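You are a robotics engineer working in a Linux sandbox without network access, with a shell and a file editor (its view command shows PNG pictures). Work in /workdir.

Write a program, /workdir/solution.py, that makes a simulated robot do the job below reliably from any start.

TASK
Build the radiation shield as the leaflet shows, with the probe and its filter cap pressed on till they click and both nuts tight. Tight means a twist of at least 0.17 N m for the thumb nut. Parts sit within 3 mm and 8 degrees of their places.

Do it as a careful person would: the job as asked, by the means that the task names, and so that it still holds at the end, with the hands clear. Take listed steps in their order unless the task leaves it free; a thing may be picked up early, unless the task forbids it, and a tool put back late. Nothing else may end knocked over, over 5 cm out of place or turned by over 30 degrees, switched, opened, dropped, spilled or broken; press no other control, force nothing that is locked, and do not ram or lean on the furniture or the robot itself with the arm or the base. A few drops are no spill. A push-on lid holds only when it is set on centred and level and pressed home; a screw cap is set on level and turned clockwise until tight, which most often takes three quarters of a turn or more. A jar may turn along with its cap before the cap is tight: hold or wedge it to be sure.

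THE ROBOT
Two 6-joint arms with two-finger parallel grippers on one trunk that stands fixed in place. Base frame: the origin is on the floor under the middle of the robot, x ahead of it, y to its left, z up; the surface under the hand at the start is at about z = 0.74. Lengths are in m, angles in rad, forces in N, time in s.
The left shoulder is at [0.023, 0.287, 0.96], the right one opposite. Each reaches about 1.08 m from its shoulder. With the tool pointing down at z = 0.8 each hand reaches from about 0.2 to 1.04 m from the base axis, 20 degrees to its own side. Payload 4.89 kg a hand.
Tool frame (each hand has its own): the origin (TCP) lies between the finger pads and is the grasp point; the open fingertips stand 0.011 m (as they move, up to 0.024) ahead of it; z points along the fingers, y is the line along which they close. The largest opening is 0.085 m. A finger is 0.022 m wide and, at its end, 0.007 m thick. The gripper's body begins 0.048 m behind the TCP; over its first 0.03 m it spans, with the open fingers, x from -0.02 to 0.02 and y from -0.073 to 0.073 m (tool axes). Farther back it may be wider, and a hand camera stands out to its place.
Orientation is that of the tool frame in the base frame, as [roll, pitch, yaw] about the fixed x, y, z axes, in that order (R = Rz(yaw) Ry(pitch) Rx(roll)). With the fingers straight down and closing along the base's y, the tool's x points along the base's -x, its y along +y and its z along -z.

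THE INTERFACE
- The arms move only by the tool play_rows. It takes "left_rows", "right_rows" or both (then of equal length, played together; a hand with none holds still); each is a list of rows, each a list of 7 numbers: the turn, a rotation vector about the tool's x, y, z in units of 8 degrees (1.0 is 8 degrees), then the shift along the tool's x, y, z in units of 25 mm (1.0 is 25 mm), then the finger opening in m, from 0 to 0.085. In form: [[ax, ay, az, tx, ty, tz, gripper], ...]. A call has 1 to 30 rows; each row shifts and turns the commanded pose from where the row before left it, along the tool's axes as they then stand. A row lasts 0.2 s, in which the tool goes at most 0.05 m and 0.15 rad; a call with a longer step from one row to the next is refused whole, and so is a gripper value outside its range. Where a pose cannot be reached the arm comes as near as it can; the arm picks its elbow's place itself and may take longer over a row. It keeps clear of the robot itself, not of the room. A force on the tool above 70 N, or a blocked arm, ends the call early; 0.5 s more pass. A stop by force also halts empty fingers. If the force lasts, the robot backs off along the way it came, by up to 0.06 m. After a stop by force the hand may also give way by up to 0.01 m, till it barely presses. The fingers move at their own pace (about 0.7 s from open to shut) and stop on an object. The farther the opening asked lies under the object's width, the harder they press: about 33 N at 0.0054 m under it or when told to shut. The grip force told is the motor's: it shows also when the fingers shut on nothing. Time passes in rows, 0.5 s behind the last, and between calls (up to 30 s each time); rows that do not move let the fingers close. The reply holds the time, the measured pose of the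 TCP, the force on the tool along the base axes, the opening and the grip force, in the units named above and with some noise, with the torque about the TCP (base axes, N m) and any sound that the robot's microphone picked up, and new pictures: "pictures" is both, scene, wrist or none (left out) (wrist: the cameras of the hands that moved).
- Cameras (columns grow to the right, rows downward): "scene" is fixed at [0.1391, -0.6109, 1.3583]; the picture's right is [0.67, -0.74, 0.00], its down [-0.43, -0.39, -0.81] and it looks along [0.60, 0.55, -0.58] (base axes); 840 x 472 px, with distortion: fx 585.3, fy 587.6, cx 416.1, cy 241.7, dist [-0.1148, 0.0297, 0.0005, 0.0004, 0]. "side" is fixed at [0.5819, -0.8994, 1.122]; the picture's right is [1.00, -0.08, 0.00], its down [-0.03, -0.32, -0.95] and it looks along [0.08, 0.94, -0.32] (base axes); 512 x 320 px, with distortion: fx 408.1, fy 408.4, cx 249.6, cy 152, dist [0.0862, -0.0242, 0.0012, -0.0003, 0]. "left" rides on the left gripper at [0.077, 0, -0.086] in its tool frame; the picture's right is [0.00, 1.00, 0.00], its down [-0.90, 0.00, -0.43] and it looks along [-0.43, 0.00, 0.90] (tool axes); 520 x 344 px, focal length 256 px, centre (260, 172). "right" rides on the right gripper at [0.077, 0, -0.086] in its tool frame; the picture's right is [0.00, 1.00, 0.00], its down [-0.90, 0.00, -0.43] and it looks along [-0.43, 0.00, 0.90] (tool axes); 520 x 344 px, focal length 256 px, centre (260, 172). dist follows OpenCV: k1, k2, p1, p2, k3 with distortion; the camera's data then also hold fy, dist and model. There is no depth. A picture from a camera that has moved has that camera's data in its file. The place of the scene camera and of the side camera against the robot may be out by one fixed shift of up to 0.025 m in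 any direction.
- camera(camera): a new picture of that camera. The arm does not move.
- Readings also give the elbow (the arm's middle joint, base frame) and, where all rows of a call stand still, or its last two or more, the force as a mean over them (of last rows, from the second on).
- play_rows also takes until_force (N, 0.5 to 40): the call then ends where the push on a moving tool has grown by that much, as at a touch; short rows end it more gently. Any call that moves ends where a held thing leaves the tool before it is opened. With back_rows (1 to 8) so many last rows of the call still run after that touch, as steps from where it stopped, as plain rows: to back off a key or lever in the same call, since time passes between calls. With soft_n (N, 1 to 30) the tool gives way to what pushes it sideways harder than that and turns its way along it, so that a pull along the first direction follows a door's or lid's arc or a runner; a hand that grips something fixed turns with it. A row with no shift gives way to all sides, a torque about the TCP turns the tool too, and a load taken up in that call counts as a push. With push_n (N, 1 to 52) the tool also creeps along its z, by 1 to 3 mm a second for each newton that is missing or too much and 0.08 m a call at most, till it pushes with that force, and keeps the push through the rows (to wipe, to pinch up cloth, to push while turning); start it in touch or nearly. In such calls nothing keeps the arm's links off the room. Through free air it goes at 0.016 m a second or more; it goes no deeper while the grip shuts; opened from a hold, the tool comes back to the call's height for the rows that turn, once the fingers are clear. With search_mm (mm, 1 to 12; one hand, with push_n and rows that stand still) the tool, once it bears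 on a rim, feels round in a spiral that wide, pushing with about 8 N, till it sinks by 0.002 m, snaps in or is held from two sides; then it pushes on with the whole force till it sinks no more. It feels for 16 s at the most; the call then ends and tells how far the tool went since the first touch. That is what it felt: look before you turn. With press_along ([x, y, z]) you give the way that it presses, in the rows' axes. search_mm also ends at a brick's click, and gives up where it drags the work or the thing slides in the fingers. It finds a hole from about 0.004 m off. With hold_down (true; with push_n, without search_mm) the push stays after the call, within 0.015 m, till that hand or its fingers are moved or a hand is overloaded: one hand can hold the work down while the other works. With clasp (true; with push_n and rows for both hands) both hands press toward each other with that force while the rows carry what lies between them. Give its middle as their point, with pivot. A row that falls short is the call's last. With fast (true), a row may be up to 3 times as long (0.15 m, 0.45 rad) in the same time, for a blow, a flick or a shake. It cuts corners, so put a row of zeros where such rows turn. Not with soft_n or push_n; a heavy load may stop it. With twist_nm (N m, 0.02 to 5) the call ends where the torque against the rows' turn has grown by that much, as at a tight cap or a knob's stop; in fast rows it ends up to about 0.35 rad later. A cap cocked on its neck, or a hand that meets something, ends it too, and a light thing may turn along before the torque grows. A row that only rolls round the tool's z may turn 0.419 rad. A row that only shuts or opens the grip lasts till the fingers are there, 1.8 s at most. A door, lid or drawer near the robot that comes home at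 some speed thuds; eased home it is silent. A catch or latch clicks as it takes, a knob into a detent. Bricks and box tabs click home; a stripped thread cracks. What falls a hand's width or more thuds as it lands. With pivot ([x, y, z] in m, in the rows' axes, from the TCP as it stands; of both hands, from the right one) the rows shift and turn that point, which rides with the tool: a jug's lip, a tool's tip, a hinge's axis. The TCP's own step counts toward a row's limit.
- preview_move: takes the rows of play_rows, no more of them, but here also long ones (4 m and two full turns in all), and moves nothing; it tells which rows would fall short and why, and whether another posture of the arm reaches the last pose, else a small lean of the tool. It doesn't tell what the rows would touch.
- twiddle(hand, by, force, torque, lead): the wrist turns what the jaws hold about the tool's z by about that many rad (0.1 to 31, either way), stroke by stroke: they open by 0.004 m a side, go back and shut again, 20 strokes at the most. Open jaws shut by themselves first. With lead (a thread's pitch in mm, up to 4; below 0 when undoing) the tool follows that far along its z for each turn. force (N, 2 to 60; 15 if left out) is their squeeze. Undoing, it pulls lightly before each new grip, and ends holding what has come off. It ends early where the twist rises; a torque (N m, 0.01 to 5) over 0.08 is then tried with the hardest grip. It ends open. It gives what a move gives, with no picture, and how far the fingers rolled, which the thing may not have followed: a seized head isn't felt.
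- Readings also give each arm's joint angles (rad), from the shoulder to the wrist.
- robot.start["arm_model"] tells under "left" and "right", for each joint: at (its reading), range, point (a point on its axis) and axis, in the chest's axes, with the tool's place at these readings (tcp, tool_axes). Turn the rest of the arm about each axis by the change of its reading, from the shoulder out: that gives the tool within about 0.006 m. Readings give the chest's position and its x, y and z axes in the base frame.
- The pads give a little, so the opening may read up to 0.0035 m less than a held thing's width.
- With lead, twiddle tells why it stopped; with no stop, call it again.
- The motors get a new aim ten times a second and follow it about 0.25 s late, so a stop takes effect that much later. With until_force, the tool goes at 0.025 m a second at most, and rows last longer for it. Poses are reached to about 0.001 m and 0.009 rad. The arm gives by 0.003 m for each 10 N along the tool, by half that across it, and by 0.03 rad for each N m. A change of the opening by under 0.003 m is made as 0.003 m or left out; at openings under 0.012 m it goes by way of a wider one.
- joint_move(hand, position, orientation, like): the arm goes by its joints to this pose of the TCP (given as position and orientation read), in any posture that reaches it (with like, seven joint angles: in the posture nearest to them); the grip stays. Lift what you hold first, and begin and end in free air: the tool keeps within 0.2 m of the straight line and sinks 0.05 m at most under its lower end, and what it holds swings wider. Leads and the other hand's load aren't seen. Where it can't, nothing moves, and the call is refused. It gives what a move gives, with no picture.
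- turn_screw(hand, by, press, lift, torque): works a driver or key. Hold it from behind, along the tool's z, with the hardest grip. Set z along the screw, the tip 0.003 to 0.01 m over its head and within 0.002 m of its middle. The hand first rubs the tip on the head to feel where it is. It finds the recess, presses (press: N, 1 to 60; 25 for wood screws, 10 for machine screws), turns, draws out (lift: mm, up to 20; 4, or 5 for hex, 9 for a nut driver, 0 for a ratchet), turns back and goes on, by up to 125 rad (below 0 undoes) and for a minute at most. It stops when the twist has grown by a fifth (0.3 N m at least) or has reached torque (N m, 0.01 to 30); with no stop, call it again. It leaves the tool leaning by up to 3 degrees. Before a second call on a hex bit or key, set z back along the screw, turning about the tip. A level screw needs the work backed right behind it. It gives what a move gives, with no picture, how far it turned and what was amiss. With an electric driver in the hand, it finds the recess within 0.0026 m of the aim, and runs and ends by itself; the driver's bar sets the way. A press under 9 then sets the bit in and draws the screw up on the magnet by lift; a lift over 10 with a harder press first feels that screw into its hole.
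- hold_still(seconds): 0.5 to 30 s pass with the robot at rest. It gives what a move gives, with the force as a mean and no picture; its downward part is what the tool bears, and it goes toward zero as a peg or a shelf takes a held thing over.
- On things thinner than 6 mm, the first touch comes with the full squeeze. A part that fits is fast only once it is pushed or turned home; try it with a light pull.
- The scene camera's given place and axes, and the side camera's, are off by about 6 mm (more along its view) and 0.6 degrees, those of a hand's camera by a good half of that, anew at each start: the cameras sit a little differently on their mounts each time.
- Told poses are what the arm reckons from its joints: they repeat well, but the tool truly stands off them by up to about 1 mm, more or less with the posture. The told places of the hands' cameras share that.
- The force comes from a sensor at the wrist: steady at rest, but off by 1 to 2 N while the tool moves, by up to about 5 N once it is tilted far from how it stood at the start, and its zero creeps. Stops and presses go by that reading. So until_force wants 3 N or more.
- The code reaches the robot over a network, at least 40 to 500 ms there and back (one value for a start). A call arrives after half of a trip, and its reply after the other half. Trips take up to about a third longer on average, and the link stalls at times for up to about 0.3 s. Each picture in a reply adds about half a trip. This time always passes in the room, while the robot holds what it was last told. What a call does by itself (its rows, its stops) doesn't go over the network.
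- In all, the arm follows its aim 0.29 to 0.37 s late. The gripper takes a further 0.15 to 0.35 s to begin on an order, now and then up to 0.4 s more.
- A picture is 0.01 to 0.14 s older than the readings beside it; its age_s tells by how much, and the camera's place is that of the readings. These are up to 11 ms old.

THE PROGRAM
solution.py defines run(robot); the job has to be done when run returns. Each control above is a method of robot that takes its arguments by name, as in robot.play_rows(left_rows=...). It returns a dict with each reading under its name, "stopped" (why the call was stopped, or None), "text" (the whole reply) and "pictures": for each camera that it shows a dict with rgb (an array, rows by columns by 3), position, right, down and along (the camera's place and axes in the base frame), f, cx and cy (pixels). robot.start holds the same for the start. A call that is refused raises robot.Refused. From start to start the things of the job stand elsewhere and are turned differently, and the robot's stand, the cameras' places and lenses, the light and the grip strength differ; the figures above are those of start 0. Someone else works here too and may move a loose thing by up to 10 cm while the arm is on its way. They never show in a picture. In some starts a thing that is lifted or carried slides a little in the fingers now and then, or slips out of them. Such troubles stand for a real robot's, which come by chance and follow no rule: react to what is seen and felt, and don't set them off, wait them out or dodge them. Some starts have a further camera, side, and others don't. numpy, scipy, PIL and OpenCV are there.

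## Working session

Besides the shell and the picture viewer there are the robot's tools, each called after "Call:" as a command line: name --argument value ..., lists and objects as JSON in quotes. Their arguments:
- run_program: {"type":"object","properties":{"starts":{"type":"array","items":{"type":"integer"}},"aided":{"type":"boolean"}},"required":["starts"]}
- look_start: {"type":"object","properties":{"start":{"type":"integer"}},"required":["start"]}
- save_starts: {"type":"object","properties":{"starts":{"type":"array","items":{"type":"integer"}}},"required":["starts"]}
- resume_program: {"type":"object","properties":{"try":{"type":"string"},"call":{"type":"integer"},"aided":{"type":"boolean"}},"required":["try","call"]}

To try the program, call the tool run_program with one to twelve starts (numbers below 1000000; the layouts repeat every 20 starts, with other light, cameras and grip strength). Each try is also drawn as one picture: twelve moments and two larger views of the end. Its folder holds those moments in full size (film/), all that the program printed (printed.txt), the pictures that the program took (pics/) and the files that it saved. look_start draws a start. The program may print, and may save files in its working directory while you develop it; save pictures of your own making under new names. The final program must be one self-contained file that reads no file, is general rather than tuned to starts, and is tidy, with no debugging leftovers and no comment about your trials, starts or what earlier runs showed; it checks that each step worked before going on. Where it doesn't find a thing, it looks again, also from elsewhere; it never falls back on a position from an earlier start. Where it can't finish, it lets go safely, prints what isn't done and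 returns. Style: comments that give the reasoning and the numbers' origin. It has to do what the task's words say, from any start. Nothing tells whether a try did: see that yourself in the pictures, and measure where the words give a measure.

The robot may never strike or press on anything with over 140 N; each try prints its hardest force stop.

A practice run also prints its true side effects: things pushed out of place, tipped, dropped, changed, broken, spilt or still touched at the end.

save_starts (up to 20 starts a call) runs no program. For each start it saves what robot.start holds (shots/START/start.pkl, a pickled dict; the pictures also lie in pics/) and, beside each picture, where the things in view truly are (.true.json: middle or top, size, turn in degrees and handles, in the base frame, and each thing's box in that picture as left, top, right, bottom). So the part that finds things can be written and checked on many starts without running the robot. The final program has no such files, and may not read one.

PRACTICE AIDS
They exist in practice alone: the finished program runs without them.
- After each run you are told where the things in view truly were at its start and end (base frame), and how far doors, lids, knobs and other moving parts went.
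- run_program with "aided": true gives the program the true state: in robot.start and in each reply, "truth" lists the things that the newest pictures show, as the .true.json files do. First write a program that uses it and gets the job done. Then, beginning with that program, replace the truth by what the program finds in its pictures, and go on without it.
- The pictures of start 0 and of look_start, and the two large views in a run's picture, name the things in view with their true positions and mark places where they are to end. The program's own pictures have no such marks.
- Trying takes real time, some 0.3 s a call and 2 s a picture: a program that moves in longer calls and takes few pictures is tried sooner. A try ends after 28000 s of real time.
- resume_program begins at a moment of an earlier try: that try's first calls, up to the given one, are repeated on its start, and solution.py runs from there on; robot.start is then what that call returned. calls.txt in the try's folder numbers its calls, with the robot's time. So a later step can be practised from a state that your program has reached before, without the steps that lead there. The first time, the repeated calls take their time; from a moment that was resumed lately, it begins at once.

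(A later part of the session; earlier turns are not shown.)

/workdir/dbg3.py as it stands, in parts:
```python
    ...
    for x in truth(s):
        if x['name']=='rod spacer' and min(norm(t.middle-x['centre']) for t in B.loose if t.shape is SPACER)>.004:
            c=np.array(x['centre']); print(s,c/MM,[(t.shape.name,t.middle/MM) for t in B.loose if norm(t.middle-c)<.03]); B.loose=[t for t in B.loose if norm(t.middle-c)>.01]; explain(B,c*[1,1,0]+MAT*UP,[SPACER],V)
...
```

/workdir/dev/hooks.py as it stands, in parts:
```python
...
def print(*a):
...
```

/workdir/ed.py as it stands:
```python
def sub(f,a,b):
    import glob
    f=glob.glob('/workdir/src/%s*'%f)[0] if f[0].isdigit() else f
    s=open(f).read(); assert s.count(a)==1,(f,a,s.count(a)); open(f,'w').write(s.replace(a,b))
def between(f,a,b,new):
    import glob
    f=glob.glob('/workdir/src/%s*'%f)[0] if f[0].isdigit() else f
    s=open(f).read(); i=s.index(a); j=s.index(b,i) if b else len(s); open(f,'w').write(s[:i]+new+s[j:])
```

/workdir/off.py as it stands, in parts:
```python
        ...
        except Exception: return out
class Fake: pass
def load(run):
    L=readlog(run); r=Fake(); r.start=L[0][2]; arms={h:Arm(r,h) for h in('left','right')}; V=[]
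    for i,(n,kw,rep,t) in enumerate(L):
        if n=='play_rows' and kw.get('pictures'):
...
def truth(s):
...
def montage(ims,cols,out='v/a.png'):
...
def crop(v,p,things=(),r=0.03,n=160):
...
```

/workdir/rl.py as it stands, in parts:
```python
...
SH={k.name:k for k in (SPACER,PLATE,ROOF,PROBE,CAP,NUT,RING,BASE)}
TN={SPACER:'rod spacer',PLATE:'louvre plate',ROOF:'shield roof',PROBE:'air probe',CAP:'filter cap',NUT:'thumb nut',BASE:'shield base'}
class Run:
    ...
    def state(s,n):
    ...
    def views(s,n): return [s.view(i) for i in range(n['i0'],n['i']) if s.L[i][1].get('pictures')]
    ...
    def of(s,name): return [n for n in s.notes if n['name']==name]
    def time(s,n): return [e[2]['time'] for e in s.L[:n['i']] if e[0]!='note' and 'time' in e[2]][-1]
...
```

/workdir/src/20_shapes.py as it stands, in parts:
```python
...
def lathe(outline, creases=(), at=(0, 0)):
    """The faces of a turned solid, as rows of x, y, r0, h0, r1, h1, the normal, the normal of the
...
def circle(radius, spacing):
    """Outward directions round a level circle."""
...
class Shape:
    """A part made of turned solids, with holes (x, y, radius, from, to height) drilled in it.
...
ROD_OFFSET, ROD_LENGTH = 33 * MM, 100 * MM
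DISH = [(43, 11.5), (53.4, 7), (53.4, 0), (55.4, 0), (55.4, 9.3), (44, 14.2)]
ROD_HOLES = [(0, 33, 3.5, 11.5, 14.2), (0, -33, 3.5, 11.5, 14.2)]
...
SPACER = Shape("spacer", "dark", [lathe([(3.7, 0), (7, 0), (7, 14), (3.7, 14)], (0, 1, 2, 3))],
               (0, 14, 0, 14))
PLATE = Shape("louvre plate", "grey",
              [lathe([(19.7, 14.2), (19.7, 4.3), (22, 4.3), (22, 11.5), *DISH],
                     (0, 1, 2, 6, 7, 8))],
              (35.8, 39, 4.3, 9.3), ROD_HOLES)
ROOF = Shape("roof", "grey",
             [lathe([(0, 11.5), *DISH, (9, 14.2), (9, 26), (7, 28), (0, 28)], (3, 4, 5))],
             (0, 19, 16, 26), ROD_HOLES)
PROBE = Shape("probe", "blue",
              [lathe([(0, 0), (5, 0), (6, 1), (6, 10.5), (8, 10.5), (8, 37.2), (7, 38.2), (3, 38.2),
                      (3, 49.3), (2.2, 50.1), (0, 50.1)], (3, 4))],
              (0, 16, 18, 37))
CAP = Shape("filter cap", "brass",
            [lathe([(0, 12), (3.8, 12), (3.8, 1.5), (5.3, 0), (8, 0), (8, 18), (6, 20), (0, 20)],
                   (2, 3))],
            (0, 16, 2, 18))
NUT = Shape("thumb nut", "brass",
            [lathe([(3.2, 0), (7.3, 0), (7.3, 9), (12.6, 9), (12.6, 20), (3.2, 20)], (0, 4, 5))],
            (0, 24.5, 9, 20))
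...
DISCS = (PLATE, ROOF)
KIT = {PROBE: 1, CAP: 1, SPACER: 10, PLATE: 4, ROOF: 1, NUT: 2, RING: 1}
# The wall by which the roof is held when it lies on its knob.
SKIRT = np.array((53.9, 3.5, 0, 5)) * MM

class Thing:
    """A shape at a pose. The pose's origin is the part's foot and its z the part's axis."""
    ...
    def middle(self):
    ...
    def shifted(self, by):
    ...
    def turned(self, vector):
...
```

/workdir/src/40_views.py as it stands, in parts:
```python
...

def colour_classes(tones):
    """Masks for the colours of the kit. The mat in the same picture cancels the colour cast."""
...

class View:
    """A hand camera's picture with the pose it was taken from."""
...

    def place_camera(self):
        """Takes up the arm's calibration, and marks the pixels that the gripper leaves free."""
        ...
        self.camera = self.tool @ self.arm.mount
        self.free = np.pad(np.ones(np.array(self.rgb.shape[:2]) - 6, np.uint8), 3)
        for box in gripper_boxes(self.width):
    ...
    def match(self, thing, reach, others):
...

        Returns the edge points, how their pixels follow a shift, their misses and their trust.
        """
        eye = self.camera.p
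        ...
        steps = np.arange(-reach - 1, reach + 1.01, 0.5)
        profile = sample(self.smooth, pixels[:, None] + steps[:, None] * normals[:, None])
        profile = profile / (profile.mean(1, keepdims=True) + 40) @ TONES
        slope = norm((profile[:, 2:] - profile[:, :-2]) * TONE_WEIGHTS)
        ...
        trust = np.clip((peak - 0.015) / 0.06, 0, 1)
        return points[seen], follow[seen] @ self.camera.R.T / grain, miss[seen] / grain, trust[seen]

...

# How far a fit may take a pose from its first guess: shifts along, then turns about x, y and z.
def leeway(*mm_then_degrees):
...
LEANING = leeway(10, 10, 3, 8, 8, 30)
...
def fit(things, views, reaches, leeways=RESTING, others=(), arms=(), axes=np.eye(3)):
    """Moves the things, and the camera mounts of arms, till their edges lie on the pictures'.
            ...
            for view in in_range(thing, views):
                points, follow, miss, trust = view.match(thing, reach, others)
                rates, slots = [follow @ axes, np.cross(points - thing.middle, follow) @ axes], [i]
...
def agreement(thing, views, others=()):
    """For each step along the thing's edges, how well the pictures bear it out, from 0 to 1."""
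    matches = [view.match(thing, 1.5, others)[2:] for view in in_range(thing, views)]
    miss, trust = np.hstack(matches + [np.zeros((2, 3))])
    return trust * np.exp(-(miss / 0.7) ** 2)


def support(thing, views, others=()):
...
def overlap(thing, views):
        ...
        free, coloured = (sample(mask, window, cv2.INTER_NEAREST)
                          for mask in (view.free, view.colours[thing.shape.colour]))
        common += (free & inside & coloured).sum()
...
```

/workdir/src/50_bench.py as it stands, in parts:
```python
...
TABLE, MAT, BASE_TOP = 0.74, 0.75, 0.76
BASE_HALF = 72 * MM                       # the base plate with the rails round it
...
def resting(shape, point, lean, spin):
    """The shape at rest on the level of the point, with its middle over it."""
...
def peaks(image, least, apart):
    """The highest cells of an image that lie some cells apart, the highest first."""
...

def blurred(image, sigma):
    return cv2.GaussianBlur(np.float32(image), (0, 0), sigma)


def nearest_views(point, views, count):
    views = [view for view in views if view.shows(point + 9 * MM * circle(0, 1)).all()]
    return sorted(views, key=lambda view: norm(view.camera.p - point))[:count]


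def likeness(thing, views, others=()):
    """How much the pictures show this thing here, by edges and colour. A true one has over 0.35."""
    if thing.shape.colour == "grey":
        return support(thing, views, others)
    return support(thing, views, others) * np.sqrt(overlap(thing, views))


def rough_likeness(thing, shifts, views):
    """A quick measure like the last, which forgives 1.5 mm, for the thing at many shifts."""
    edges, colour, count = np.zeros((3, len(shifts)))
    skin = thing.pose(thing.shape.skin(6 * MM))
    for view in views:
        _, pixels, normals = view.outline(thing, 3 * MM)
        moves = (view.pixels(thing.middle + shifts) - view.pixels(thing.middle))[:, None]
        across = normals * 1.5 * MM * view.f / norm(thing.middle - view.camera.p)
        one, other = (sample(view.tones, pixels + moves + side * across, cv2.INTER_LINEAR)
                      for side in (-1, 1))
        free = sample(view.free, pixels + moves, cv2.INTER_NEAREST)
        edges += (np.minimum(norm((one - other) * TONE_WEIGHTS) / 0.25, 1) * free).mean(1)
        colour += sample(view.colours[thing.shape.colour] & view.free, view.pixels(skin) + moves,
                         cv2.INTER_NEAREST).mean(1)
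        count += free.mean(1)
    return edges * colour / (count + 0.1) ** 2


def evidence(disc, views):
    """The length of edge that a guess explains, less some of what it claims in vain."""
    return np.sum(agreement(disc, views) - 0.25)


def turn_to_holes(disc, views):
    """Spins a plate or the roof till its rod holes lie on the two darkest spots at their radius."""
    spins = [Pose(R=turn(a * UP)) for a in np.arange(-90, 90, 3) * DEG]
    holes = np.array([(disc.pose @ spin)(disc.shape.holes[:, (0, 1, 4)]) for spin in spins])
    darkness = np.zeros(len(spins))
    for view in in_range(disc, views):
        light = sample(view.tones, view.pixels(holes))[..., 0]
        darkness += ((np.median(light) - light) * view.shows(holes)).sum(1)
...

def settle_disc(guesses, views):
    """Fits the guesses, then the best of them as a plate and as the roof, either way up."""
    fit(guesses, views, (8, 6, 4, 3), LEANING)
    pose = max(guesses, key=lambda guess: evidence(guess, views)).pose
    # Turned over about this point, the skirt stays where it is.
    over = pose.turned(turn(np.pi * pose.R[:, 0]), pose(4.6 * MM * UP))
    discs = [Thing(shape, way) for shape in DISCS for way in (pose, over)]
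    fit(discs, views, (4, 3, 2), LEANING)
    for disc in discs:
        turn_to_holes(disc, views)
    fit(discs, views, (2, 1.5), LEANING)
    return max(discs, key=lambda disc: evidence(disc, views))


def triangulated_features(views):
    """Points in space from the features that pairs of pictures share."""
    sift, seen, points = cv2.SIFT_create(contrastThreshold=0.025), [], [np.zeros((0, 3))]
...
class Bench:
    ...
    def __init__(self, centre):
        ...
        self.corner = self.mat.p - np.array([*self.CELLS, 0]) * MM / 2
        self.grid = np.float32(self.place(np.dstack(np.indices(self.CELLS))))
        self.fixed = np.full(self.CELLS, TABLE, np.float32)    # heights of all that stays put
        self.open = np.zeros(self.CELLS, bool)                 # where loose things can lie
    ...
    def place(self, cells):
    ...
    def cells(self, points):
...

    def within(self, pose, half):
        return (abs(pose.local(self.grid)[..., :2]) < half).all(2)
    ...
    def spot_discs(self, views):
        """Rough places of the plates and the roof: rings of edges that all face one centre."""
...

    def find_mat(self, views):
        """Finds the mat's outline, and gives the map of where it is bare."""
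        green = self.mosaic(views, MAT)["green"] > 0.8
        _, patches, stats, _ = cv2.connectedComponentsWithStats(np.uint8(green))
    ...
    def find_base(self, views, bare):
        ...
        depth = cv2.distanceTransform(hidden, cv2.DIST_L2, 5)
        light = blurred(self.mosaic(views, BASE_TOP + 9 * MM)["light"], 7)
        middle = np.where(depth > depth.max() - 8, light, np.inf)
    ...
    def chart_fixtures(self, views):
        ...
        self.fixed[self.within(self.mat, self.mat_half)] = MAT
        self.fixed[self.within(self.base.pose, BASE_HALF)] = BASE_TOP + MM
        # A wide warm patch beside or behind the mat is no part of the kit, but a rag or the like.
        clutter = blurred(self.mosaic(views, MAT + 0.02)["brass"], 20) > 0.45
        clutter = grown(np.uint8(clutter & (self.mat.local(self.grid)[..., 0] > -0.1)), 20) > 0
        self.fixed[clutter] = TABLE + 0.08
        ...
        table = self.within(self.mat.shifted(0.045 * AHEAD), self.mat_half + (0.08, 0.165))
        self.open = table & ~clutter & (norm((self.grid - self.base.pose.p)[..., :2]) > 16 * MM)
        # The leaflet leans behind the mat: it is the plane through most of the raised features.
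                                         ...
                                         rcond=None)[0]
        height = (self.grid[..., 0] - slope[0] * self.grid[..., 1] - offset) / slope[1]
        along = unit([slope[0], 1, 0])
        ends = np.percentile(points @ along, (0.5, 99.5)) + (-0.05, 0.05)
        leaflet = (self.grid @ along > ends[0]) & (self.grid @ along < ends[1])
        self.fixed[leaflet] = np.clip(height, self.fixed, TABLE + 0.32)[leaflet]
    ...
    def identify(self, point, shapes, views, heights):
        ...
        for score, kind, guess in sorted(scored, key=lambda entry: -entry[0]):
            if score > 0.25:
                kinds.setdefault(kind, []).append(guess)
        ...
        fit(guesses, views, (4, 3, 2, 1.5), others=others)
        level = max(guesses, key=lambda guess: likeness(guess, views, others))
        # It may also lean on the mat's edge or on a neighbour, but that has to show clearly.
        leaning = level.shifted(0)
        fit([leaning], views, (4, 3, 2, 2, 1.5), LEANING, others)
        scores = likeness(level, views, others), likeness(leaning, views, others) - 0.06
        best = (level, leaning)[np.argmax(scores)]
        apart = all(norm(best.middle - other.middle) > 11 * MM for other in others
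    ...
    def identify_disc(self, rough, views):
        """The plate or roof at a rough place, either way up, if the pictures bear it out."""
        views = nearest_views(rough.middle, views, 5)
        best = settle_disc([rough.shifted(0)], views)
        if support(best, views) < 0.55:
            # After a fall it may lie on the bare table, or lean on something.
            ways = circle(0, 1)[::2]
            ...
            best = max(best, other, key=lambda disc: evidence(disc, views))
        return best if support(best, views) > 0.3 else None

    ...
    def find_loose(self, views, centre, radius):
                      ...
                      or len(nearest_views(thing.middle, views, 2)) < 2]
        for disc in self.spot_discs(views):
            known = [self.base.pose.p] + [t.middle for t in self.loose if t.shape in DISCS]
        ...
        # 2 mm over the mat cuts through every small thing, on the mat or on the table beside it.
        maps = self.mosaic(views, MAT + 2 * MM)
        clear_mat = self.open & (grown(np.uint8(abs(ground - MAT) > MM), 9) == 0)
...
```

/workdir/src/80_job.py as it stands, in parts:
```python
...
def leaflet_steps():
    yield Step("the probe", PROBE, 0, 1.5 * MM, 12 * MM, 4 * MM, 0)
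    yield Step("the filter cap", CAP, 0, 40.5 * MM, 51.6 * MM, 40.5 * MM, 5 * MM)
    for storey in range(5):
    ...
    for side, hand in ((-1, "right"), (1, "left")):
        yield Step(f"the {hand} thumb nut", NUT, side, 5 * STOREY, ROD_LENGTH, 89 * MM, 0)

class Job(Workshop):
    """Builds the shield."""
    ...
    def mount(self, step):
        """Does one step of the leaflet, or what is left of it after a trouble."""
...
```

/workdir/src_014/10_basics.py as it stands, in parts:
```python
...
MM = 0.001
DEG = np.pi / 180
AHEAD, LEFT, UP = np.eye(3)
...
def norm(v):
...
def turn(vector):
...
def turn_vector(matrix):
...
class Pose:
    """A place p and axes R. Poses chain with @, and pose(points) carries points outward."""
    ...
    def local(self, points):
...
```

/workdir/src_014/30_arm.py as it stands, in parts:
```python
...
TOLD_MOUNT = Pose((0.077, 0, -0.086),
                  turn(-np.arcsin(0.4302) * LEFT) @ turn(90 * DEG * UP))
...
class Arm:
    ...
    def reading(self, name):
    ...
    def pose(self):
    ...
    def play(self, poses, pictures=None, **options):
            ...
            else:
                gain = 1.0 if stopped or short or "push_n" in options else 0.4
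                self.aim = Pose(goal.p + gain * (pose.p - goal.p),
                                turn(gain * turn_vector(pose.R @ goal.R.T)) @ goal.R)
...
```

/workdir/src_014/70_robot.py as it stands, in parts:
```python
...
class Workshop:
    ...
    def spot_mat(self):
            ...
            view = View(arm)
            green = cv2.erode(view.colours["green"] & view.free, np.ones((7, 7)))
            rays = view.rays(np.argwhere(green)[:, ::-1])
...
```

View /workdir/v/a.png

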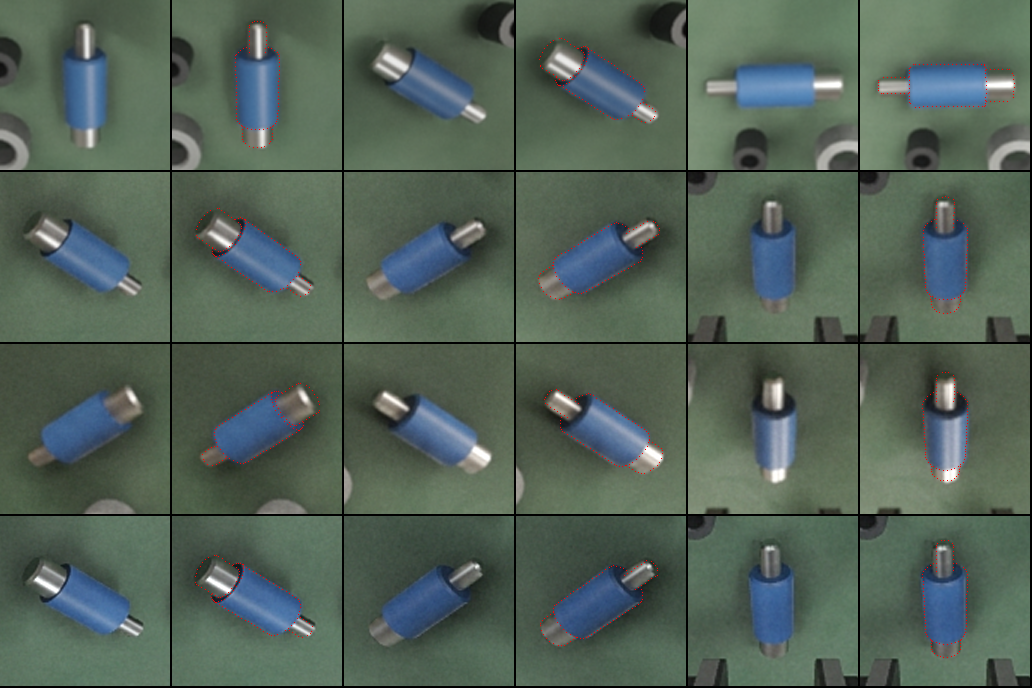

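```bash
cd /workdir && cat > t2.py <<'E'
exec(open('rl.py').read())
D=[]
for nm,t,VV in pickle.load(open('probes.pkl','rb')):
    V=[]
    for side,rep,p,R,b in VV:
        r=Fake(); r.start=rep; a=Arm(r,side); a.mount=Pose(p,R); a.bias=b; V.append(View(a))
    D.append((nm,Pose(t[2],t[3]),V))
def mk(q):
    rp,h0,h1,rb,h2,rt,h3,c0,c1,c2=q
    return Shape('probe','blue',[lathe([(0,h0),(rp-c0,h0),(rp,h0+c0),(rp,h1),(rb,h1),(rb,h2-c1),(rb-c1,h2),(rt,h2),(rt,h3-c2),(rt-c2,h3),(0,h3)],(3,4))])
def sc(q):
    s=mk(q); return np.mean([support(Thing(s,p),V) for _,p,V in D])
def margins(q):
    s=mk(q); out=[]
    for _,p,V in D:
        a=Thing(s,p); f=Thing(s,p.turned(turn(np.pi*p.R[:,0]),p(24.3*MM*UP))); fit([a,f],V[:-1],(3,2,1.5)); out.append(likeness(a,V[:-1])-likeness(f,V[:-1]))
    return np.sort(out)
q=np.array([6,0,10.5,8,38.2,3,50.1,1,1,.8]); best=sc(q); print(best,margins(q))
for step in(.5,.5,.25,.15):
    for i in range(10):
        for sg in(1,-1):
            while True:
                r=q.copy(); r[i]+=sg*step
                if r[7:].min()<.1: break
                s=sc(r)
                if s>best: best,q=s,r
                else: break
    s=mk(q)
    for k,(nm,p,V) in enumerate(D): a=Thing(s,p); fit([a],V,(2,1.5)); D[k]=nm,a.pose,V
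    best=sc(q); print(best,q)
print(margins(q))
E
python t2.py; cat > t3.py <<'E'
exec(open('rl.py').read())
R=Run('015_106')
for i in range(97,106):
    n,kw,rep,_=R.L[i]
    if n=='note': continue
    k=[k for k in kw if 'rows' in k][0]; print(i,n,len(kw[k]),{a:b for a,b in kw.items() if a!=k},rep['time'],np.array(rep['right_position'])/MM,rep['right_joint angles'],rep['stopped'],list(rep['pictures']),[l for l in rep['text'].split('\n') if not l.startswith(('left_','right_','time','chest'))])
E
python t3.py
```

```text
0.7312047284598541 [0.04 0.04 0.05 0.05 0.06 0.07 0.07 0.07 0.08 0.08 0.08 0.1  0.1  0.11 0.11 0.11 0.11 0.11 0.11 0.11 0.12 0.12 0.13 0.13 0.13 0.16]
0.7526160536054243 [ 6.   0.  10.5  8.  38.2  3.  50.6  0.5  1.   0.8]
0.7538114953452234 [ 6.   0.  10.5  8.  38.2  3.  50.6  0.5  1.   0.8]
0.7563756943093002 [ 6.    0.   10.5   8.   38.2   3.   50.6   0.5   0.75  0.55]
0.7582416479584826 [ 5.85  0.   10.65  8.   38.2   3.   50.6   0.5   0.75  0.55]
[0.08 0.08 0.08 0.08 0.09 0.09 0.09 0.09 0.09 0.1  0.1  0.11 0.12 0.12 0.12 0.13 0.14 0.14 0.14 0.14 0.15 0.15 0.15 0.15 0.16 0.17]
97 play_rows 8 {'push_n': 35} 290.1 [603.2  -8.1 843.6] [0.452, 0.614, 0.0, 1.56, 2.18, 1.576, -1.117] None [] ["right joints allow a turn about the tool's z of: [4.189, -1.92]", 'heard: snap']
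99 play_rows 4 {} 291.9 [601.8  -9.  856.9] [0.45, 0.593, 0.0, 1.555, 2.149, 1.569, -1.121] None [] ["right joints allow a turn about the tool's z of: [4.189, -1.92]"]
100 play_rows 19 {'pictures': 'wrist'} 296.9 [584.3  62.9 891.3] [0.632, 0.569, 0.0, 1.611, 2.442, 1.796, 0.688] None ['right'] ["right joints allow a turn about the tool's z of: [2.269, -3.665]"]
101 play_rows 7 {'pictures': 'wrist'} 299.6 [584.6  63.6 895.9] [0.632, 0.565, 0.0, 1.604, 2.431, 1.796, 0.688] None ['right'] ["right joints allow a turn about the tool's z of: [2.269, -3.665]"]
102 play_rows 7 {'pictures': 'wrist'} 302.2 [585.5  63.  897.8] [0.63, 0.56, 0.0, 1.609, 2.44, 1.794, 0.686] None ['right'] ["right joints allow a turn about the tool's z of: [2.269, -3.665]"]
104 play_rows 10 {'pictures': 'wrist'} 305.5 [567.8  14.8 899.9] [0.625, 0.518, 0.0, 1.63, 2.271, 1.901, 1.215] None ['right'] ["right joints allow a turn about the tool's z of: [1.745, -4.189]"]
105 play_rows 11 {'pictures': 'wrist'} 309.3 [583.6 -79.9 900.5] [0.403, 0.363, 0.0, 1.941, 2.635, 1.682, 0.3] None ['right'] ["right joints allow a turn about the tool's z of: [2.618, -3.316]"]
```

```bash
cd /workdir && python - <<'E'
from ed import *
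sub('20','''[lathe([(0, 0), (5, 0), (6, 1), (6, 10.5), (8, 10.5), (8, 37.2), (7, 38.2), (3, 38.2),
                      (3, 49.3), (2.2, 50.1), (0, 50.1)], (3, 4))],''','''[lathe([(0, 0), (5.4, 0), (5.9, 0.5), (5.9, 10.6), (8, 10.6), (8, 37.4), (7.2, 38.2),
                      (3, 38.2), (3, 50), (2.4, 50.6), (0, 50.6)], (3, 4))],''')
sub('20','(53.4, 7), (53.4, 0)','(52.2, 7), (52.2, 0)')
sub('20','(53.9, 3.5, 0, 5)','(53.8, 3.5, 0, 5)')
sub('30','''                gain = 1.0 if stopped or short or "push_n" in options else 0.4
''','''                anew = stopped or short or "push_n" in options or norm(pose.p - goal.p) > 3 * MM
                gain = 1.0 if anew else 0.4
''')
sub('50','            if score > 0.25:','            if score > 0.17:')
sub('50','''        level = max(guesses, key=lambda guess: likeness(guess, views, others))
''','''        level = max(guesses, key=lambda guess: likeness(guess, views, others))
        # The two ends of a lying thing look much alike, so both ways round get a fair trial.
        guesses = [level, level.turned(np.pi * UP)]
        fit(guesses, views, (3, 2, 1.5), others=others)
        level = max(guesses, key=lambda guess: likeness(guess, views, others))
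''')
E
cat > t2.py <<'E'
exec(open('rl.py').read())
R=Run('015_115'); n=R.of('explore')[0]; V=R.views(n)[2:]; B=R.state(n); ims=[]
print([(a.mount.p-TOLD_MOUNT.p)/MM for a in R.job.arms])
for W in [V]+[R.views(m) for m in R.of('inspect')[-5:]]:
  print('--',len(W))
  for d in B.spot_discs(W):
    U=nearest_views(d.middle,W,5)
    if not U: continue
    b=settle_disc([d.shifted(0)],U); c=d.shifted(0); fit([c],U,(6,4,3,2)); turn_to_holes(c,U); fit([c],U,(2,1.5))
    print(d.middle/MM,[v.arm.side[0] for v in U],b.shape.name,b.middle/MM,b.pose.z,'%.2f %.0f'%(support(b,U),evidence(b,U)),'| %.2f %.0f'%(support(c,U),evidence(c,U)))
    if len(ims)<8: ims.append(crop(U[0],c.middle,[c],.07,250))
montage(ims,4)
E
python t2.py
```

```text
[array([0.21, 1.23, 2.48]), array([-2.32, -0.64, -2.69])]
-- 32
[ 495.59 -169.7   757.1 ] ['l', 'r', 'r', 'r', 'l'] roof [ 494.78 -168.97  764.54] [-0.    0.01  1.  ] 0.54 412 | 0.43 321
[494.59 137.3  757.1 ] ['r', 'l', 'l', 'l', 'r'] louvre plate [494.82 134.01 758.5 ] [-0.01 -0.    1.  ] 0.45 359 | 0.44 348
[302.59  76.3  757.1 ] ['l', 'l', 'l', 'r', 'l'] louvre plate [304.6   74.69 758.09] [ 0.   -0.01  1.  ] 0.41 285 | 0.41 275
[342.59 306.3  757.1 ] ['l', 'l', 'l', 'l', 'l'] roof [340.07 306.83 765.9 ] [-0.08 -0.01  1.  ] 0.38 174 | 0.27 31
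-- 2
[ 610.59 -426.7   757.1 ] ['r'] roof [ 608.12 -428.42  775.89] [-0.14 -0.18  0.97] 0.06 -63 | 0.03 -121
-- 2
[ 466.59 -309.7   757.1 ] ['r'] roof [ 461.5  -314.86  765.8 ] [-0.19 -0.07  0.98] 0.06 -83 | 0.05 -126
-- 2
-- 2
[303.59  74.3  757.1 ] ['l', 'l'] louvre plate [302.97  75.34 757.21] [-0.02  0.03  1.  ] 0.42 156 | 0.40 141
[481.59 134.3  757.1 ] ['l'] roof [491.89 135.23 762.29] [-0.07  0.06  1.  ] 0.49 82 | 0.18 -29
-- 2
[303.59  74.3  757.1 ] ['l', 'l'] louvre plate [302.56  75.19 757.01] [-0.03  0.03  1.  ] 0.39 135 | 0.38 118
[480.59 135.3  757.1 ] ['l'] roof [492.01 135.36 761.87] [-0.07  0.06  1.  ] 0.48 76 | 0.16 -39
```

View /workdir/v/a.png

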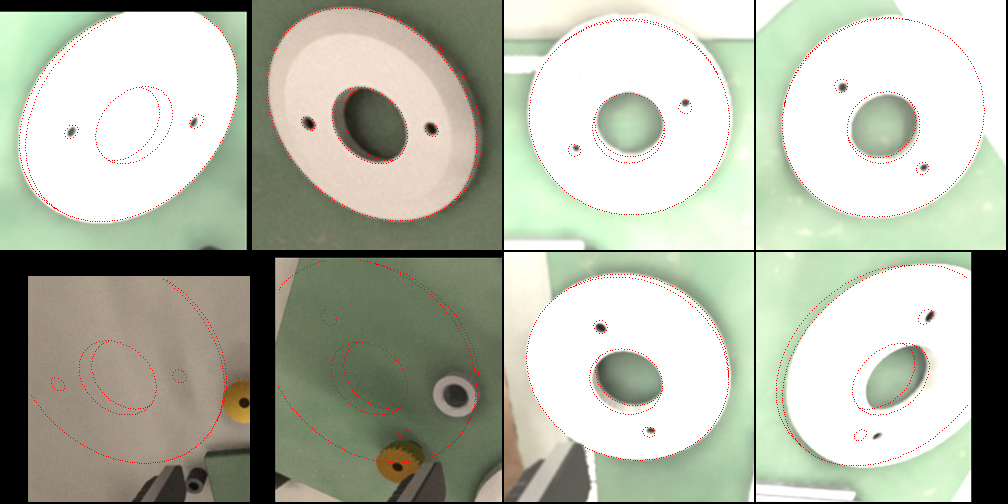

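```bash
cd /workdir && cp -r src src_015b && python - <<'E'
from ed import *
between('40','def colour_classes','    def place_camera','''def blurred(image, sigma):
    return cv2.GaussianBlur(np.float32(image), (0, 0), sigma)


def sample(image, pixels, method=cv2.INTER_CUBIC):
    """The image's values at an array of pixels; 0 outside it."""
    flat = np.float32(pixels if pixels.ndim == 3 else pixels.reshape(1, -1, 2))
    return cv2.remap(image, flat, None, method).reshape(pixels.shape[:-1] + image.shape[2:])


# Tones are lightness and two hues that shadows leave alone: green against purple, red against blue.
TONES = np.float32([[1 / 3, -0.5, 1], [1 / 3, 1, 0], [1 / 3, -0.5, -1]])
TONE_WEIGHTS = np.float32([1, 1.5, 0.7])
COLOURS = ("green", "brass", "blue", "dark", "grey")

# How well an edge agrees with a picture that speaks neither for it nor against it.
UNDECIDED = 0.25


def tones(rgb):
    """Logarithms make contrasts independent of the exposure; the 40 keeps dark grain from it."""
    return np.log(rgb + 40) @ TONES


def colour_bits(rgb):
    """A bit for each of the COLOURS. The mat in the same picture cancels the colour cast."""
    image = tones(rgb)
    like_mat = image[(image[..., 1] > 0.08) & (abs(image[..., 2]) < 0.25)]
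    mat = np.median(like_mat, axis=0) if len(like_mat) > 3000 else (4.98, 0.13, 0.03)
    light, green, warm = np.moveaxis(image - mat, 2, 0)
    neutral = (green < -0.06) & (abs(warm) < 0.22)
    masks = [(green >= -0.06) & (abs(warm) < 0.22), warm > 0.27, warm < -0.22,
             neutral & (light < 0.03), neutral]
    return np.packbits(masks, axis=0, bitorder="little")[0]


class View:
    """A hand camera's picture with the pose it was taken from."""

    def __init__(self, arm):
        picture = arm.reply["pictures"][arm.side]
        # The camera's axes are told more finely than the tool's orientation.
        axes = turn(turn_vector(np.c_[picture["right"], picture["down"], picture["along"]]))
        self.arm, self.width = arm, arm.width
        self.told = Pose(arm.reading("position"), axes @ TOLD_MOUNT.R.T)
        self.f, self.centre = picture["f"], np.array([picture["cx"], picture["cy"]]) - 0.5
        smooth = blurred(picture["rgb"], 0.7)
        self.smooth, self.bits = np.uint16(100 * smooth), colour_bits(smooth)
        self.grey = cv2.cvtColor(picture["rgb"], cv2.COLOR_RGB2GRAY)
        self.place_camera()

    def rgb(self, pixels, method=cv2.INTER_CUBIC):
        return sample(self.smooth, pixels, method) / np.float32(100)

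    def layer(self, name):
        """The picture's lightness, or the mask of one of the COLOURS."""
        if name == "light":
            return np.log(self.grey + np.float32(40))
        return self.bits >> COLOURS.index(name) & 1

''')
sub('40','np.array(self.rgb.shape[:2]) - 6','np.array(self.grey.shape) - 6')
sub('40','''        Returns the edge points, how their pixels follow a shift, their misses and their trust.
''','''        Returns the edge points, how their pixels follow a shift, their misses, their trust, and
        whether they lie in glare that has burnt out the picture.
''')
sub('40','''        profile = sample(self.smooth, pixels[:, None] + steps[:, None] * normals[:, None])
''','''        profile = self.rgb(pixels[:, None] + steps[:, None] * normals[:, None])
        glare = profile.min((1, 2)) > 235
''')
between('40','        return points[seen], follow','# How far a fit may take','''        return [a[seen] for a in (points, follow @ self.camera.R.T / grain, miss / grain, trust, glare)]


''')
sub('40','points, follow, miss, trust = view.match','points, follow, miss, trust, _ = view.match')
sub('40','''    miss, trust = np.hstack(matches + [np.zeros((2, 3))])
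    return trust * np.exp(-(miss / 0.7) ** 2)
''','''    miss, trust, glare = np.hstack(matches + [np.zeros((3, 3))])
    return np.maximum(trust * np.exp(-(miss / 0.7) ** 2), UNDECIDED * glare)
''')
sub('40','view.colours[thing.shape.colour]','view.layer(thing.shape.colour)')
sub('50','''def blurred(image, sigma):
    return cv2.GaussianBlur(np.float32(image), (0, 0), sigma)


''','')
sub('50','(sample(view.tones, pixels + moves + side * across, cv2.INTER_LINEAR)','(tones(view.rgb(pixels + moves + side * across, cv2.INTER_LINEAR))')
sub('50','view.colours[thing.shape.colour]','view.layer(thing.shape.colour)')
sub('50','sample(view.tones, view.pixels(holes))[..., 0]','tones(view.rgb(view.pixels(holes)))[..., 0]')
between('50','def evidence','def turn_to_holes','''def evidence(disc, views):
    """The length of edge that a guess explains, less what it claims in vain or of the bare mat."""
    skin = disc.pose(disc.shape.skin(6 * MM))
    bare = [sample(view.layer("green") & view.free, view.pixels(skin), cv2.INTER_NEAREST).mean()
            for view in views]
    return np.sum(agreement(disc, views) - UNDECIDED - 2 * np.mean(bare))


''')
sub('50','''        self.grid = np.float32(self.place(np.dstack(np.indices(self.CELLS))))
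''','')
between('50','    def within(self','    def find_mat','''    def along(self, direction, origin=np.zeros(3)):
        """The map of how far each cell lies from the origin in that direction."""
        rows, columns = (np.arange(n) * MM * share for n, share in zip(self.CELLS, direction))
        return np.add.outer(np.float32(rows + (self.corner - origin) @ direction), np.float32(columns))

    def within(self, pose, half):
        x, y = (abs(self.along(axis, pose.p)) for axis in pose.R.T[:2])
        return (x < half[0]) & (y < half[1])

    def mosaic(self, views, height, *names):
        """The means of these layers of the pictures, cast on a level plane.

        Only what truly is at that height falls on the same cells from every side.
        """
        totals = [np.zeros(self.CELLS, np.float32) for _ in names]
        weights = np.full(self.CELLS, 1e-3, np.float32)
        for view in views:
            rows, columns = self.cells(view.camera.p + np.array([[-0.28], [0.28]]))
            window = np.s_[rows[0]:rows[1] + 1, columns[0]:columns[1] + 1]
            points = self.place(np.dstack(np.mgrid[window])) + (height - MAT) * UP
            pixels, way = view.pixels(points), points - view.camera.p
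            steep = np.clip(1 - (norm(way[..., :2]) / way[..., 2]) ** 4, 0, 1)
            for total, layer in zip([weights] + totals, [1, *map(view.layer, names)]):
                total[window] += steep * sample(np.float32(layer * view.free), pixels, cv2.INTER_LINEAR)
        return [total / weights for total in totals]

    def spot_discs(self, views, clarity=0.55):
        """Rough places of the plates and the roof: rings of edges that all face one centre."""
        light, = self.mosaic(views, MAT + 5 * MM, "light")
        down, across = np.gradient(blurred(light, 2.5))
        steepness = down ** 2 + across ** 2 + 0.004 ** 2
        offset = np.add.outer(np.arange(-62, 63), 1j * np.arange(-62, 63))
        ring = np.exp(2j * np.angle(offset) - ((abs(offset) - PLATE.radius / MM) / 3) ** 2)
        ring /= abs(ring).sum()
        response = (cv2.filter2D((down ** 2 - across ** 2) / steepness, -1, ring.real)
                    + cv2.filter2D(2 * down * across / steepness, -1, ring.imag))
        return [Thing(PLATE, Pose(self.place(cell))) for cell in peaks(response, clarity, 60)]

''')
sub('50','self.mosaic(views, MAT)["green"] > 0.8','self.mosaic(views, MAT, "green")[0] > 0.8')
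sub('50','self.mosaic(views, BASE_TOP + 9 * MM)["light"]','self.mosaic(views, BASE_TOP + 9 * MM, "light")[0]')
sub('50','self.within(self.base.pose, BASE_HALF)','self.within(self.base.pose, (BASE_HALF, BASE_HALF))')
sub('50','self.mosaic(views, MAT + 0.02)["brass"]','self.mosaic(views, MAT + 0.02, "brass")[0]')
sub('50','(self.mat.local(self.grid)[..., 0] > -0.1)','(self.along(AHEAD, self.mat.p) > -0.1)')
sub('50','(norm((self.grid - self.base.pose.p)[..., :2]) > 16 * MM)','~self.within(self.base.pose, (14 * MM, 14 * MM))')
sub('50','(self.grid[..., 0] - slope[0] * self.grid[..., 1] - offset) / slope[1]','self.along((1, -slope[0], 0) / slope[1], offset * AHEAD)')
sub('50','(self.grid @ along > ends[0]) & (self.grid @ along < ends[1])','(self.along(along) > ends[0]) & (self.along(along) < ends[1])')
sub('50','maps = self.mosaic(views, MAT + 2 * MM)','maps = dict(zip(COLOURS[1:], self.mosaic(views, MAT + 2 * MM, *COLOURS[1:])))')
sub('50','for disc in self.spot_discs(views):','for disc in self.spot_discs(views, 0.35):')
sub('50','''        views = nearest_views(rough.middle, views, 5)
''','''        views = nearest_views(rough.middle, views, 5)
        if len(views) < 2:
            return None
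''')
sub('70','view.colours["green"]','view.layer("green")')
sub('off.py',"class Fake: pass","""class Fake: pass
_vi=View.__init__
def _vinit(s,a): _vi(s,a); s.pic=a.reply['pictures'][a.side]['rgb']
if 'mem' not in sys.argv[0]: View.__init__=_vinit""")
s=open('off.py').read().replace('v.rgb','v.pic'); open('off.py','w').write(s)
E
python mem.py 113; sed -i 's/B.spot_discs(W)/B.spot_discs(W,.35)/; s/if not U: continue/if len(U)<2: continue/' t2.py; python t2.py | awk '!/ 0\.[01][0-9] -/'
```

```text
(81, 81)
sweep (129, 129) 0.2s
spot_discs (128, 186) 0.6s
spot_discs (129, 189) 0.6s
find_mat (129, 194) 1.0s
find_base (129, 202) 1.1s
spot_discs (155, 221) 1.1s
spot_discs (155, 222) 1.1s
calibrate (155, 222) 4.9s
find_mat (155, 222) 2.0s
[array([0.21, 1.23, 2.48]), array([-2.32, -0.64, -2.69])]
-- 32
[ 495.59 -169.7   757.1 ] ['l', 'r', 'r', 'r', 'l'] roof [ 494.78 -168.97  764.55] [-0.    0.01  1.  ] 0.56 436 | 0.47 377
[494.59 137.3  757.1 ] ['r', 'l', 'l', 'l', 'r'] louvre plate [494.82 134.   758.5 ] [-0.01 -0.    1.  ] 0.46 358 | 0.45 344
[302.59  76.3  757.1 ] ['l', 'l', 'l', 'r', 'l'] louvre plate [304.59  74.69 758.09] [ 0.   -0.01  1.  ] 0.45 311 | 0.44 303
[341.59 306.3  757.1 ] ['l', 'l', 'l', 'l', 'l'] louvre plate [340.88 306.73 757.56] [-0.07  0.01  1.  ] 0.37 170 | 0.34 141
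[560.59 291.3  757.1 ] ['l', 'l', 'l', 'l', 'l'] louvre plate [561.08 291.62 756.83] [-0.09  0.06  0.99] 0.34 52 | 0.31 49
-- 2
-- 2
-- 2
-- 2
[303.59  74.3  757.1 ] ['l', 'l'] louvre plate [302.96  75.34 757.2 ] [-0.02  0.03  1.  ] 0.42 161 | 0.41 151
-- 2
[303.59  74.3  757.1 ] ['l', 'l'] louvre plate [302.57  75.19 757.01] [-0.03  0.03  1.  ] 0.42 146 | 0.40 132Traceback (most recent call last):
  File "/workdir/mem.py", line 17, in <module>
    print(rss()); J=Job(Replay('runs/015_start'+sys.argv[1])); J.explore(); B=J.bench
                                                               ~~~~~~~~~^^
  File "/workdir/mem.py", line 12, in g
    t=time.process_time(); r=f(*a,**k); print(n,rss(),'%.1fs'%(time.process_time()-t)); return r
                             ~^^^^^^^^
  File "/workdir/src/70_robot.py", line 124, in explore
    bench.chart_fixtures(views)
    ~~~~~~~~~~~~~~~~~~~~^^^^^^^
  File "/workdir/mem.py", line 12, in g
    t=time.process_time(); r=f(*a,**k); print(n,rss(),'%.1fs'%(time.process_time()-t)); return r
                             ~^^^^^^^^
  File "/workdir/src/50_bench.py", line 207, in chart_fixtures
    points = triangulated_features(views)
  File "/workdir/src/50_bench.py", line 98, in triangulated_features
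    keys, looks = sift.detectAndCompute(cv2.cvtColor(view.rgb, cv2.COLOR_RGB2GRAY), view.free)
                                        ~~~~~~~~~~~~^^^^^^^^^^^^^^^^^^^^^^^^^^^^^^
cv2.error: OpenCV(4.12.0) :-1: error: (-5:Bad argument) in function 'cvtColor'
> Overload resolution failed:
>  - src is not a numpy array, neither a scalar
>  - Expected Ptr<cv::UMat> for argument 'src'
```

```bash
cd /workdir && python - <<'E'
from ed import *
sub('50','cv2.cvtColor(view.rgb, cv2.COLOR_RGB2GRAY)','view.grey')
E
python mem.py 113 | tail -4
cat > t3.py <<'E'
exec(open('rl.py').read())
for nm,sh,at in(('015_207',ROOF,(.464,-.164,.76)),('015_202',PLATE,(.615,.096,.76))):
  R=Run(nm)
  for n in R.notes:
    if n['name'] not in('inspect','survey'): continue
    V=R.views(n); B=R.state(n)
    for d in B.spot_discs(V,.35):
        if norm(d.middle-at)<.03:
            b=B.identify_disc(d,V); print(nm,n['name'],b and (b.shape.name,b.middle/MM,b.pose.z,round(support(b,nearest_views(d.middle,V,5)),2)))
E
python t3.py
```

```text
spot_discs (176, 245) 2.3s
find_loose (187, 263) 19.6s
explore (187, 263) 35.5s
[1, 1, 10, 4, 1, 2, 1]
015_207 survey ('roof', array([ 464.07, -163.61,  763.95]), array([ 0.03, -0.01, -1.  ]), np.float64(0.5))
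015_207 inspect None
015_207 inspect ('roof', array([ 464.02, -163.03,  776.38]), array([-0.13,  0.02,  0.99]), np.float64(0.4))
015_207 survey ('roof', array([ 464.25, -163.3 ,  763.35]), array([ 0.03,  0.01, -1.  ]), np.float64(0.46))
015_207 inspect ('roof', array([ 463.69, -163.51,  763.55]), array([ 0.02,  0.  , -1.  ]), np.float64(0.6))
015_207 survey ('roof', array([ 464.24, -163.44,  763.67]), array([ 0.03, -0.01, -1.  ]), np.float64(0.48))
015_207 inspect ('roof', array([ 465.14, -163.6 ,  761.62]), array([ 0.06,  0.01, -1.  ]), np.float64(0.44))
015_207 survey ('roof', array([ 464.16, -163.49,  763.44]), array([ 0.03,  0.01, -1.  ]), np.float64(0.5))
015_207 inspect ('roof', array([ 465.12, -163.65,  761.45]), array([ 0.06,  0.  , -1.  ]), np.float64(0.42))
015_207 survey ('roof', array([ 464.2 , -163.4 ,  763.52]), array([ 0.03, -0.  , -1.  ]), np.float64(0.48))
015_207 inspect ('roof', array([ 464.96, -163.5 ,  761.41]), array([ 0.05,  0.01, -1.  ]), np.float64(0.45))
015_207 survey ('roof', array([ 464.33, -163.22,  763.39]), array([ 0.03,  0.02, -1.  ]), np.float64(0.46))
015_207 inspect ('roof', array([ 463.85, -163.37,  763.45]), array([ 0.02,  0.01, -1.  ]), np.float64(0.59))
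015_202 survey ('louvre plate', array([614.52,  95.97, 758.09]), array([ 0.02, -0.  , -1.  ]), np.float64(0.67))
015_202 inspect None
```

```bash
cd /workdir && python - <<'E'
from ed import *
between('50','            # After a fall it may lie on the bare table','        return best if support(best, views) > 0.3','''            # After a fall it may lie on the bare table, lean on something, or stand on its knob.
            ways, found = circle(0, 1)[::2], [best]
            for flat in (rough.shifted(-5 * MM * UP), resting(ROOF, rough.pose.p, np.pi, 0)):
                guesses = [flat.shifted(0.016 * way) for way in [0 * UP, *ways]]
                guesses += [flat.shifted((MAT + 0.019 - flat.middle[2]) * UP).turned(20 * DEG * way)
                            for way in ways]
                found.append(settle_disc(guesses, views))
            best = max(found, key=lambda disc: evidence(disc, views))
''')
between('50','def settle_disc','def triangulated_features','''def settle_disc(guesses, views):
    """Fits the guesses, then the best of them as a plate and as the roof, either way up."""
    def best_of(discs, reaches):
        fit(discs, views, reaches, LEANING)
        return max(discs, key=lambda disc: evidence(disc, views))

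    pose = best_of(guesses, (8, 6, 4, 3)).pose
    # Turned over about this point, the skirt stays where it is.
    over = pose.turned(turn(np.pi * pose.R[:, 0]), pose(4.6 * MM * UP))
    best = best_of([Thing(shape, way) for shape in DISCS for way in (pose, over)], (4, 3, 2, 1.5))
    turn_to_holes(best, views)
    # The skirt has several edges close together, and a fit may have locked on the wrong one.
    return best_of([best.shifted(rise * MM * UP) for rise in (0, -2.5, 2.5)], (3, 2, 2, 1.5))


''')
sub('50','        if support(best, views) < 0.55:\n','        if support(best, views) < 0.55 or best.pose.p[2] > MAT + 4 * MM:\n')
E
python t3.py
cat > reg.py <<'E'
# explore() replayed on logged runs, against the truth of the layout
import sys; args=sys.argv[1:]
from mem import *
TN={SPACER:'rod spacer',PLATE:'louvre plate',ROOF:'shield roof',PROBE:'air probe',CAP:'filter cap',NUT:'thumb nut'}
for a in args:
  for d in sorted(glob.glob('runs/'+a)):
    s=int(d.split('start')[1]); J=Job(Replay(d)); t0=time.process_time()
    try: J.explore()
    except Exception as e: print(s,repr(e)); continue
    B=J.bench; T=truth(s); e=[min(norm(t.middle-u['centre']) for u in T if u['name']==TN[t.shape])/MM for t in B.loose if t.shape in TN and any(u['name']==TN[t.shape] for u in T)]
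    print(s,[sum(t.shape is k for t in B.loose)-KIT[k] for k in KIT],np.sort(e)[-3:].round(1),'%.0fs'%(time.process_time()-t0),flush=True)
E
(python reg.py '014*' > o1.txt &  python reg.py '015*' > o2.txt; wait); paste o1.txt o2.txt
```

```text
015_207 survey ('roof', array([ 463.93, -163.63,  763.65]), array([ 0.02, -0.  , -1.  ]), np.float64(0.53))
015_207 inspect None
015_207 inspect ('roof', array([ 463.66, -163.69,  763.44]), array([ 0.02,  0.01, -1.  ]), np.float64(0.62))
015_207 survey ('roof', array([ 463.96, -163.53,  763.6 ]), array([ 0.03,  0.01, -1.  ]), np.float64(0.49))
015_207 inspect ('roof', array([ 463.68, -163.41,  763.64]), array([ 0.02, -0.  , -1.  ]), np.float64(0.6))
015_207 survey ('roof', array([ 464.06, -163.44,  763.43]), array([ 0.02, -0.  , -1.  ]), np.float64(0.51))
015_207 inspect ('roof', array([ 463.84, -163.57,  763.56]), array([ 0.02,  0.01, -1.  ]), np.float64(0.62))
015_207 survey ('roof', array([ 463.93, -163.63,  763.55]), array([ 0.02,  0.01, -1.  ]), np.float64(0.52))
015_207 inspect ('roof', array([ 463.84, -163.38,  763.66]), array([ 0.02,  0.  , -1.  ]), np.float64(0.6))
015_207 survey ('roof', array([ 463.93, -163.35,  763.49]), array([ 0.02, -0.  , -1.  ]), np.float64(0.5))
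015_207 inspect ('roof', array([ 463.64, -163.68,  763.55]), array([ 0.02,  0.01, -1.  ]), np.float64(0.62))
015_207 survey ('roof', array([ 463.91, -163.45,  763.41]), array([ 0.02,  0.01, -1.  ]), np.float64(0.51))
015_207 inspect ('roof', array([ 463.83, -163.33,  763.51]), array([ 0.02,  0.  , -1.  ]), np.float64(0.59))
015_202 survey ('louvre plate', array([614.51,  95.99, 757.93]), array([ 0.02,  0.  , -1.  ]), np.float64(0.67))
015_202 inspect None
100 [0, 0, 0, 0, 0, 0, 0] [0.7 0.8 1.4] 41s	101 [0, 0, 0, 0, 0, 0, 0] [0.9 1.  1.2] 37s
102 [0, 0, 0, 0, 0, 0, 0] [1.  1.2 1.6] 41s	103 [0, 0, 0, 0, 1, 0, 0] [  0.6   1.5 401.6] 38s
104 [0, 0, 0, 0, 1, 0, 0] [  1.    1.4 388. ] 40s	106 [0, 0, 0, 0, 0, 0, 0] [0.8 0.8 1.3] 39s
105 [0, 0, 0, 0, 0, 0, 0] [1.2 1.3 1.5] 39s	109 [0, 0, 0, 0, 0, 0, 0] [0.9 0.9 1.6] 51s
108 [0, 0, 0, 0, 1, 0, 0] [  1.4   1.7 558.1] 42s	111 [0, 0, 0, 0, 0, 0, 0] [0.9 1.2 1.4] 39s
110 [0, 0, 0, 0, 0, 0, 0] [0.5 0.6 1.3] 37s	113 [0, 0, 0, 0, 0, 0, 0] [0.6 0.7 1.1] 37s
112 [0, 0, 0, 0, 0, 0, 0] [1.3 1.5 1.6] 41s	114 [0, 0, 0, 0, 0, 0, 0] [0.6 0.7 1.3] 33s
117 [0, 0, 0, 0, 0, 0, 0] [0.8 1.4 1.4] 40s	115 [0, 0, 0, 0, 0, 0, 0] [2.  2.2 2.8] 44s
118 [0, 0, 0, 0, 0, 0, 0] [0.9 1.  1.4] 37s	116 [0, 0, 0, 0, 0, 0, 0] [0.4 0.5 1.2] 35s
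119 [0, 0, 0, 0, 0, 0, 0] [1.1 1.3 1.6] 37s	202 [0, 0, 0, 0, 0, 0, 0] [0.5 0.6 1.6] 36s
	207 [0, 0, 0, 0, 0, 0, 0] [0.8 1.  1.4] 42s
	218 [0, 0, 0, 0, 0, 0, 0] [1.2 1.3 1.4] 37s
```

```bash
cd /workdir && cat > t3.py <<'E'
exec(open('rl.py').read())
ims=[]
for nm in('014_104','014_108','015_103','015_109'):
  R=Run(nm); n=R.of('explore')[0]; V=R.views(n)[2:]; B=R.state(n); D=B.spot_discs(V,.35); print(nm,len(D))
  for d in D[5:]:
      b=B.identify_disc(d,V); W=nearest_views(d.middle,V,5)
      print(B.mat.local(d.middle),B.open[B.cells(d.middle)],b and (b.shape.name,b.pose.z,round(support(b,W),2),len(agreement(b,W)),round(evidence(b,W))))
E
python t3.py
```

```text
014_104 15
[-0.04 -0.58  0.01] False None
[-0.25 -0.12  0.01] False None
[-0.25  0.26  0.01] False None
[ 0.17 -0.58  0.01] False None
[0.13 0.53 0.01] False None
[0.18 0.57 0.01] False None
[-0.25  0.5   0.01] False None
[-0.25 -0.41  0.01] False None
[-0.28  0.17  0.01] False None
[-0.28 -0.28  0.01] False ('roof', array([ 0.3 , -0.09,  0.95]), np.float64(0.34), 162, 15)
014_108 14
[-0.25  0.12  0.01] False None
[-0.25 -0.13  0.01] False None
[-0.25  0.49  0.01] False None
[0.18 0.56 0.01] False None
[-0.27  0.28  0.01] False ('roof', array([0.29, 0.18, 0.94]), np.float64(0.31), 196, 11)
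[-0.03 -0.58  0.01] False None
[-0.25 -0.27  0.01] False None
[ 0.17 -0.58  0.01] False None
[-0.25 -0.49  0.01] False None
015_103 15
[-0.03 -0.58  0.01] False None
[-0.25 -0.12  0.01] False None
[-0.25  0.13  0.01] False None
[ 0.17 -0.58  0.01] False None
[0.18 0.55 0.01] False None
[-0.25  0.49  0.01] False None
[-0.25  0.26  0.01] False None
[-0.25 -0.5   0.01] False None
[-0.28 -0.29  0.01] False ('roof', array([ 0.29, -0.31,  0.9 ]), np.float64(0.34), 192, 18)
[0.21 0.23 0.01] True None
015_109 16
[ 0.14 -0.58  0.01] False None
[ 0.   -0.58  0.01] False None
[-0.25  0.49  0.01] False None
[-0.25 -0.5   0.01] False None
[0.18 0.56 0.01] False None
[ 0.15 -0.02  0.01] True None
[ 0.22 -0.48  0.01] True ('roof', array([ 0.  ,  0.76, -0.65]), np.float64(0.31), 700, 42)
[ 0.22 -0.25  0.01] True None
[ 0.06 -0.03  0.01] True None
[0.12 0.55 0.01] False None
[-0.25  0.12  0.01] False None
```

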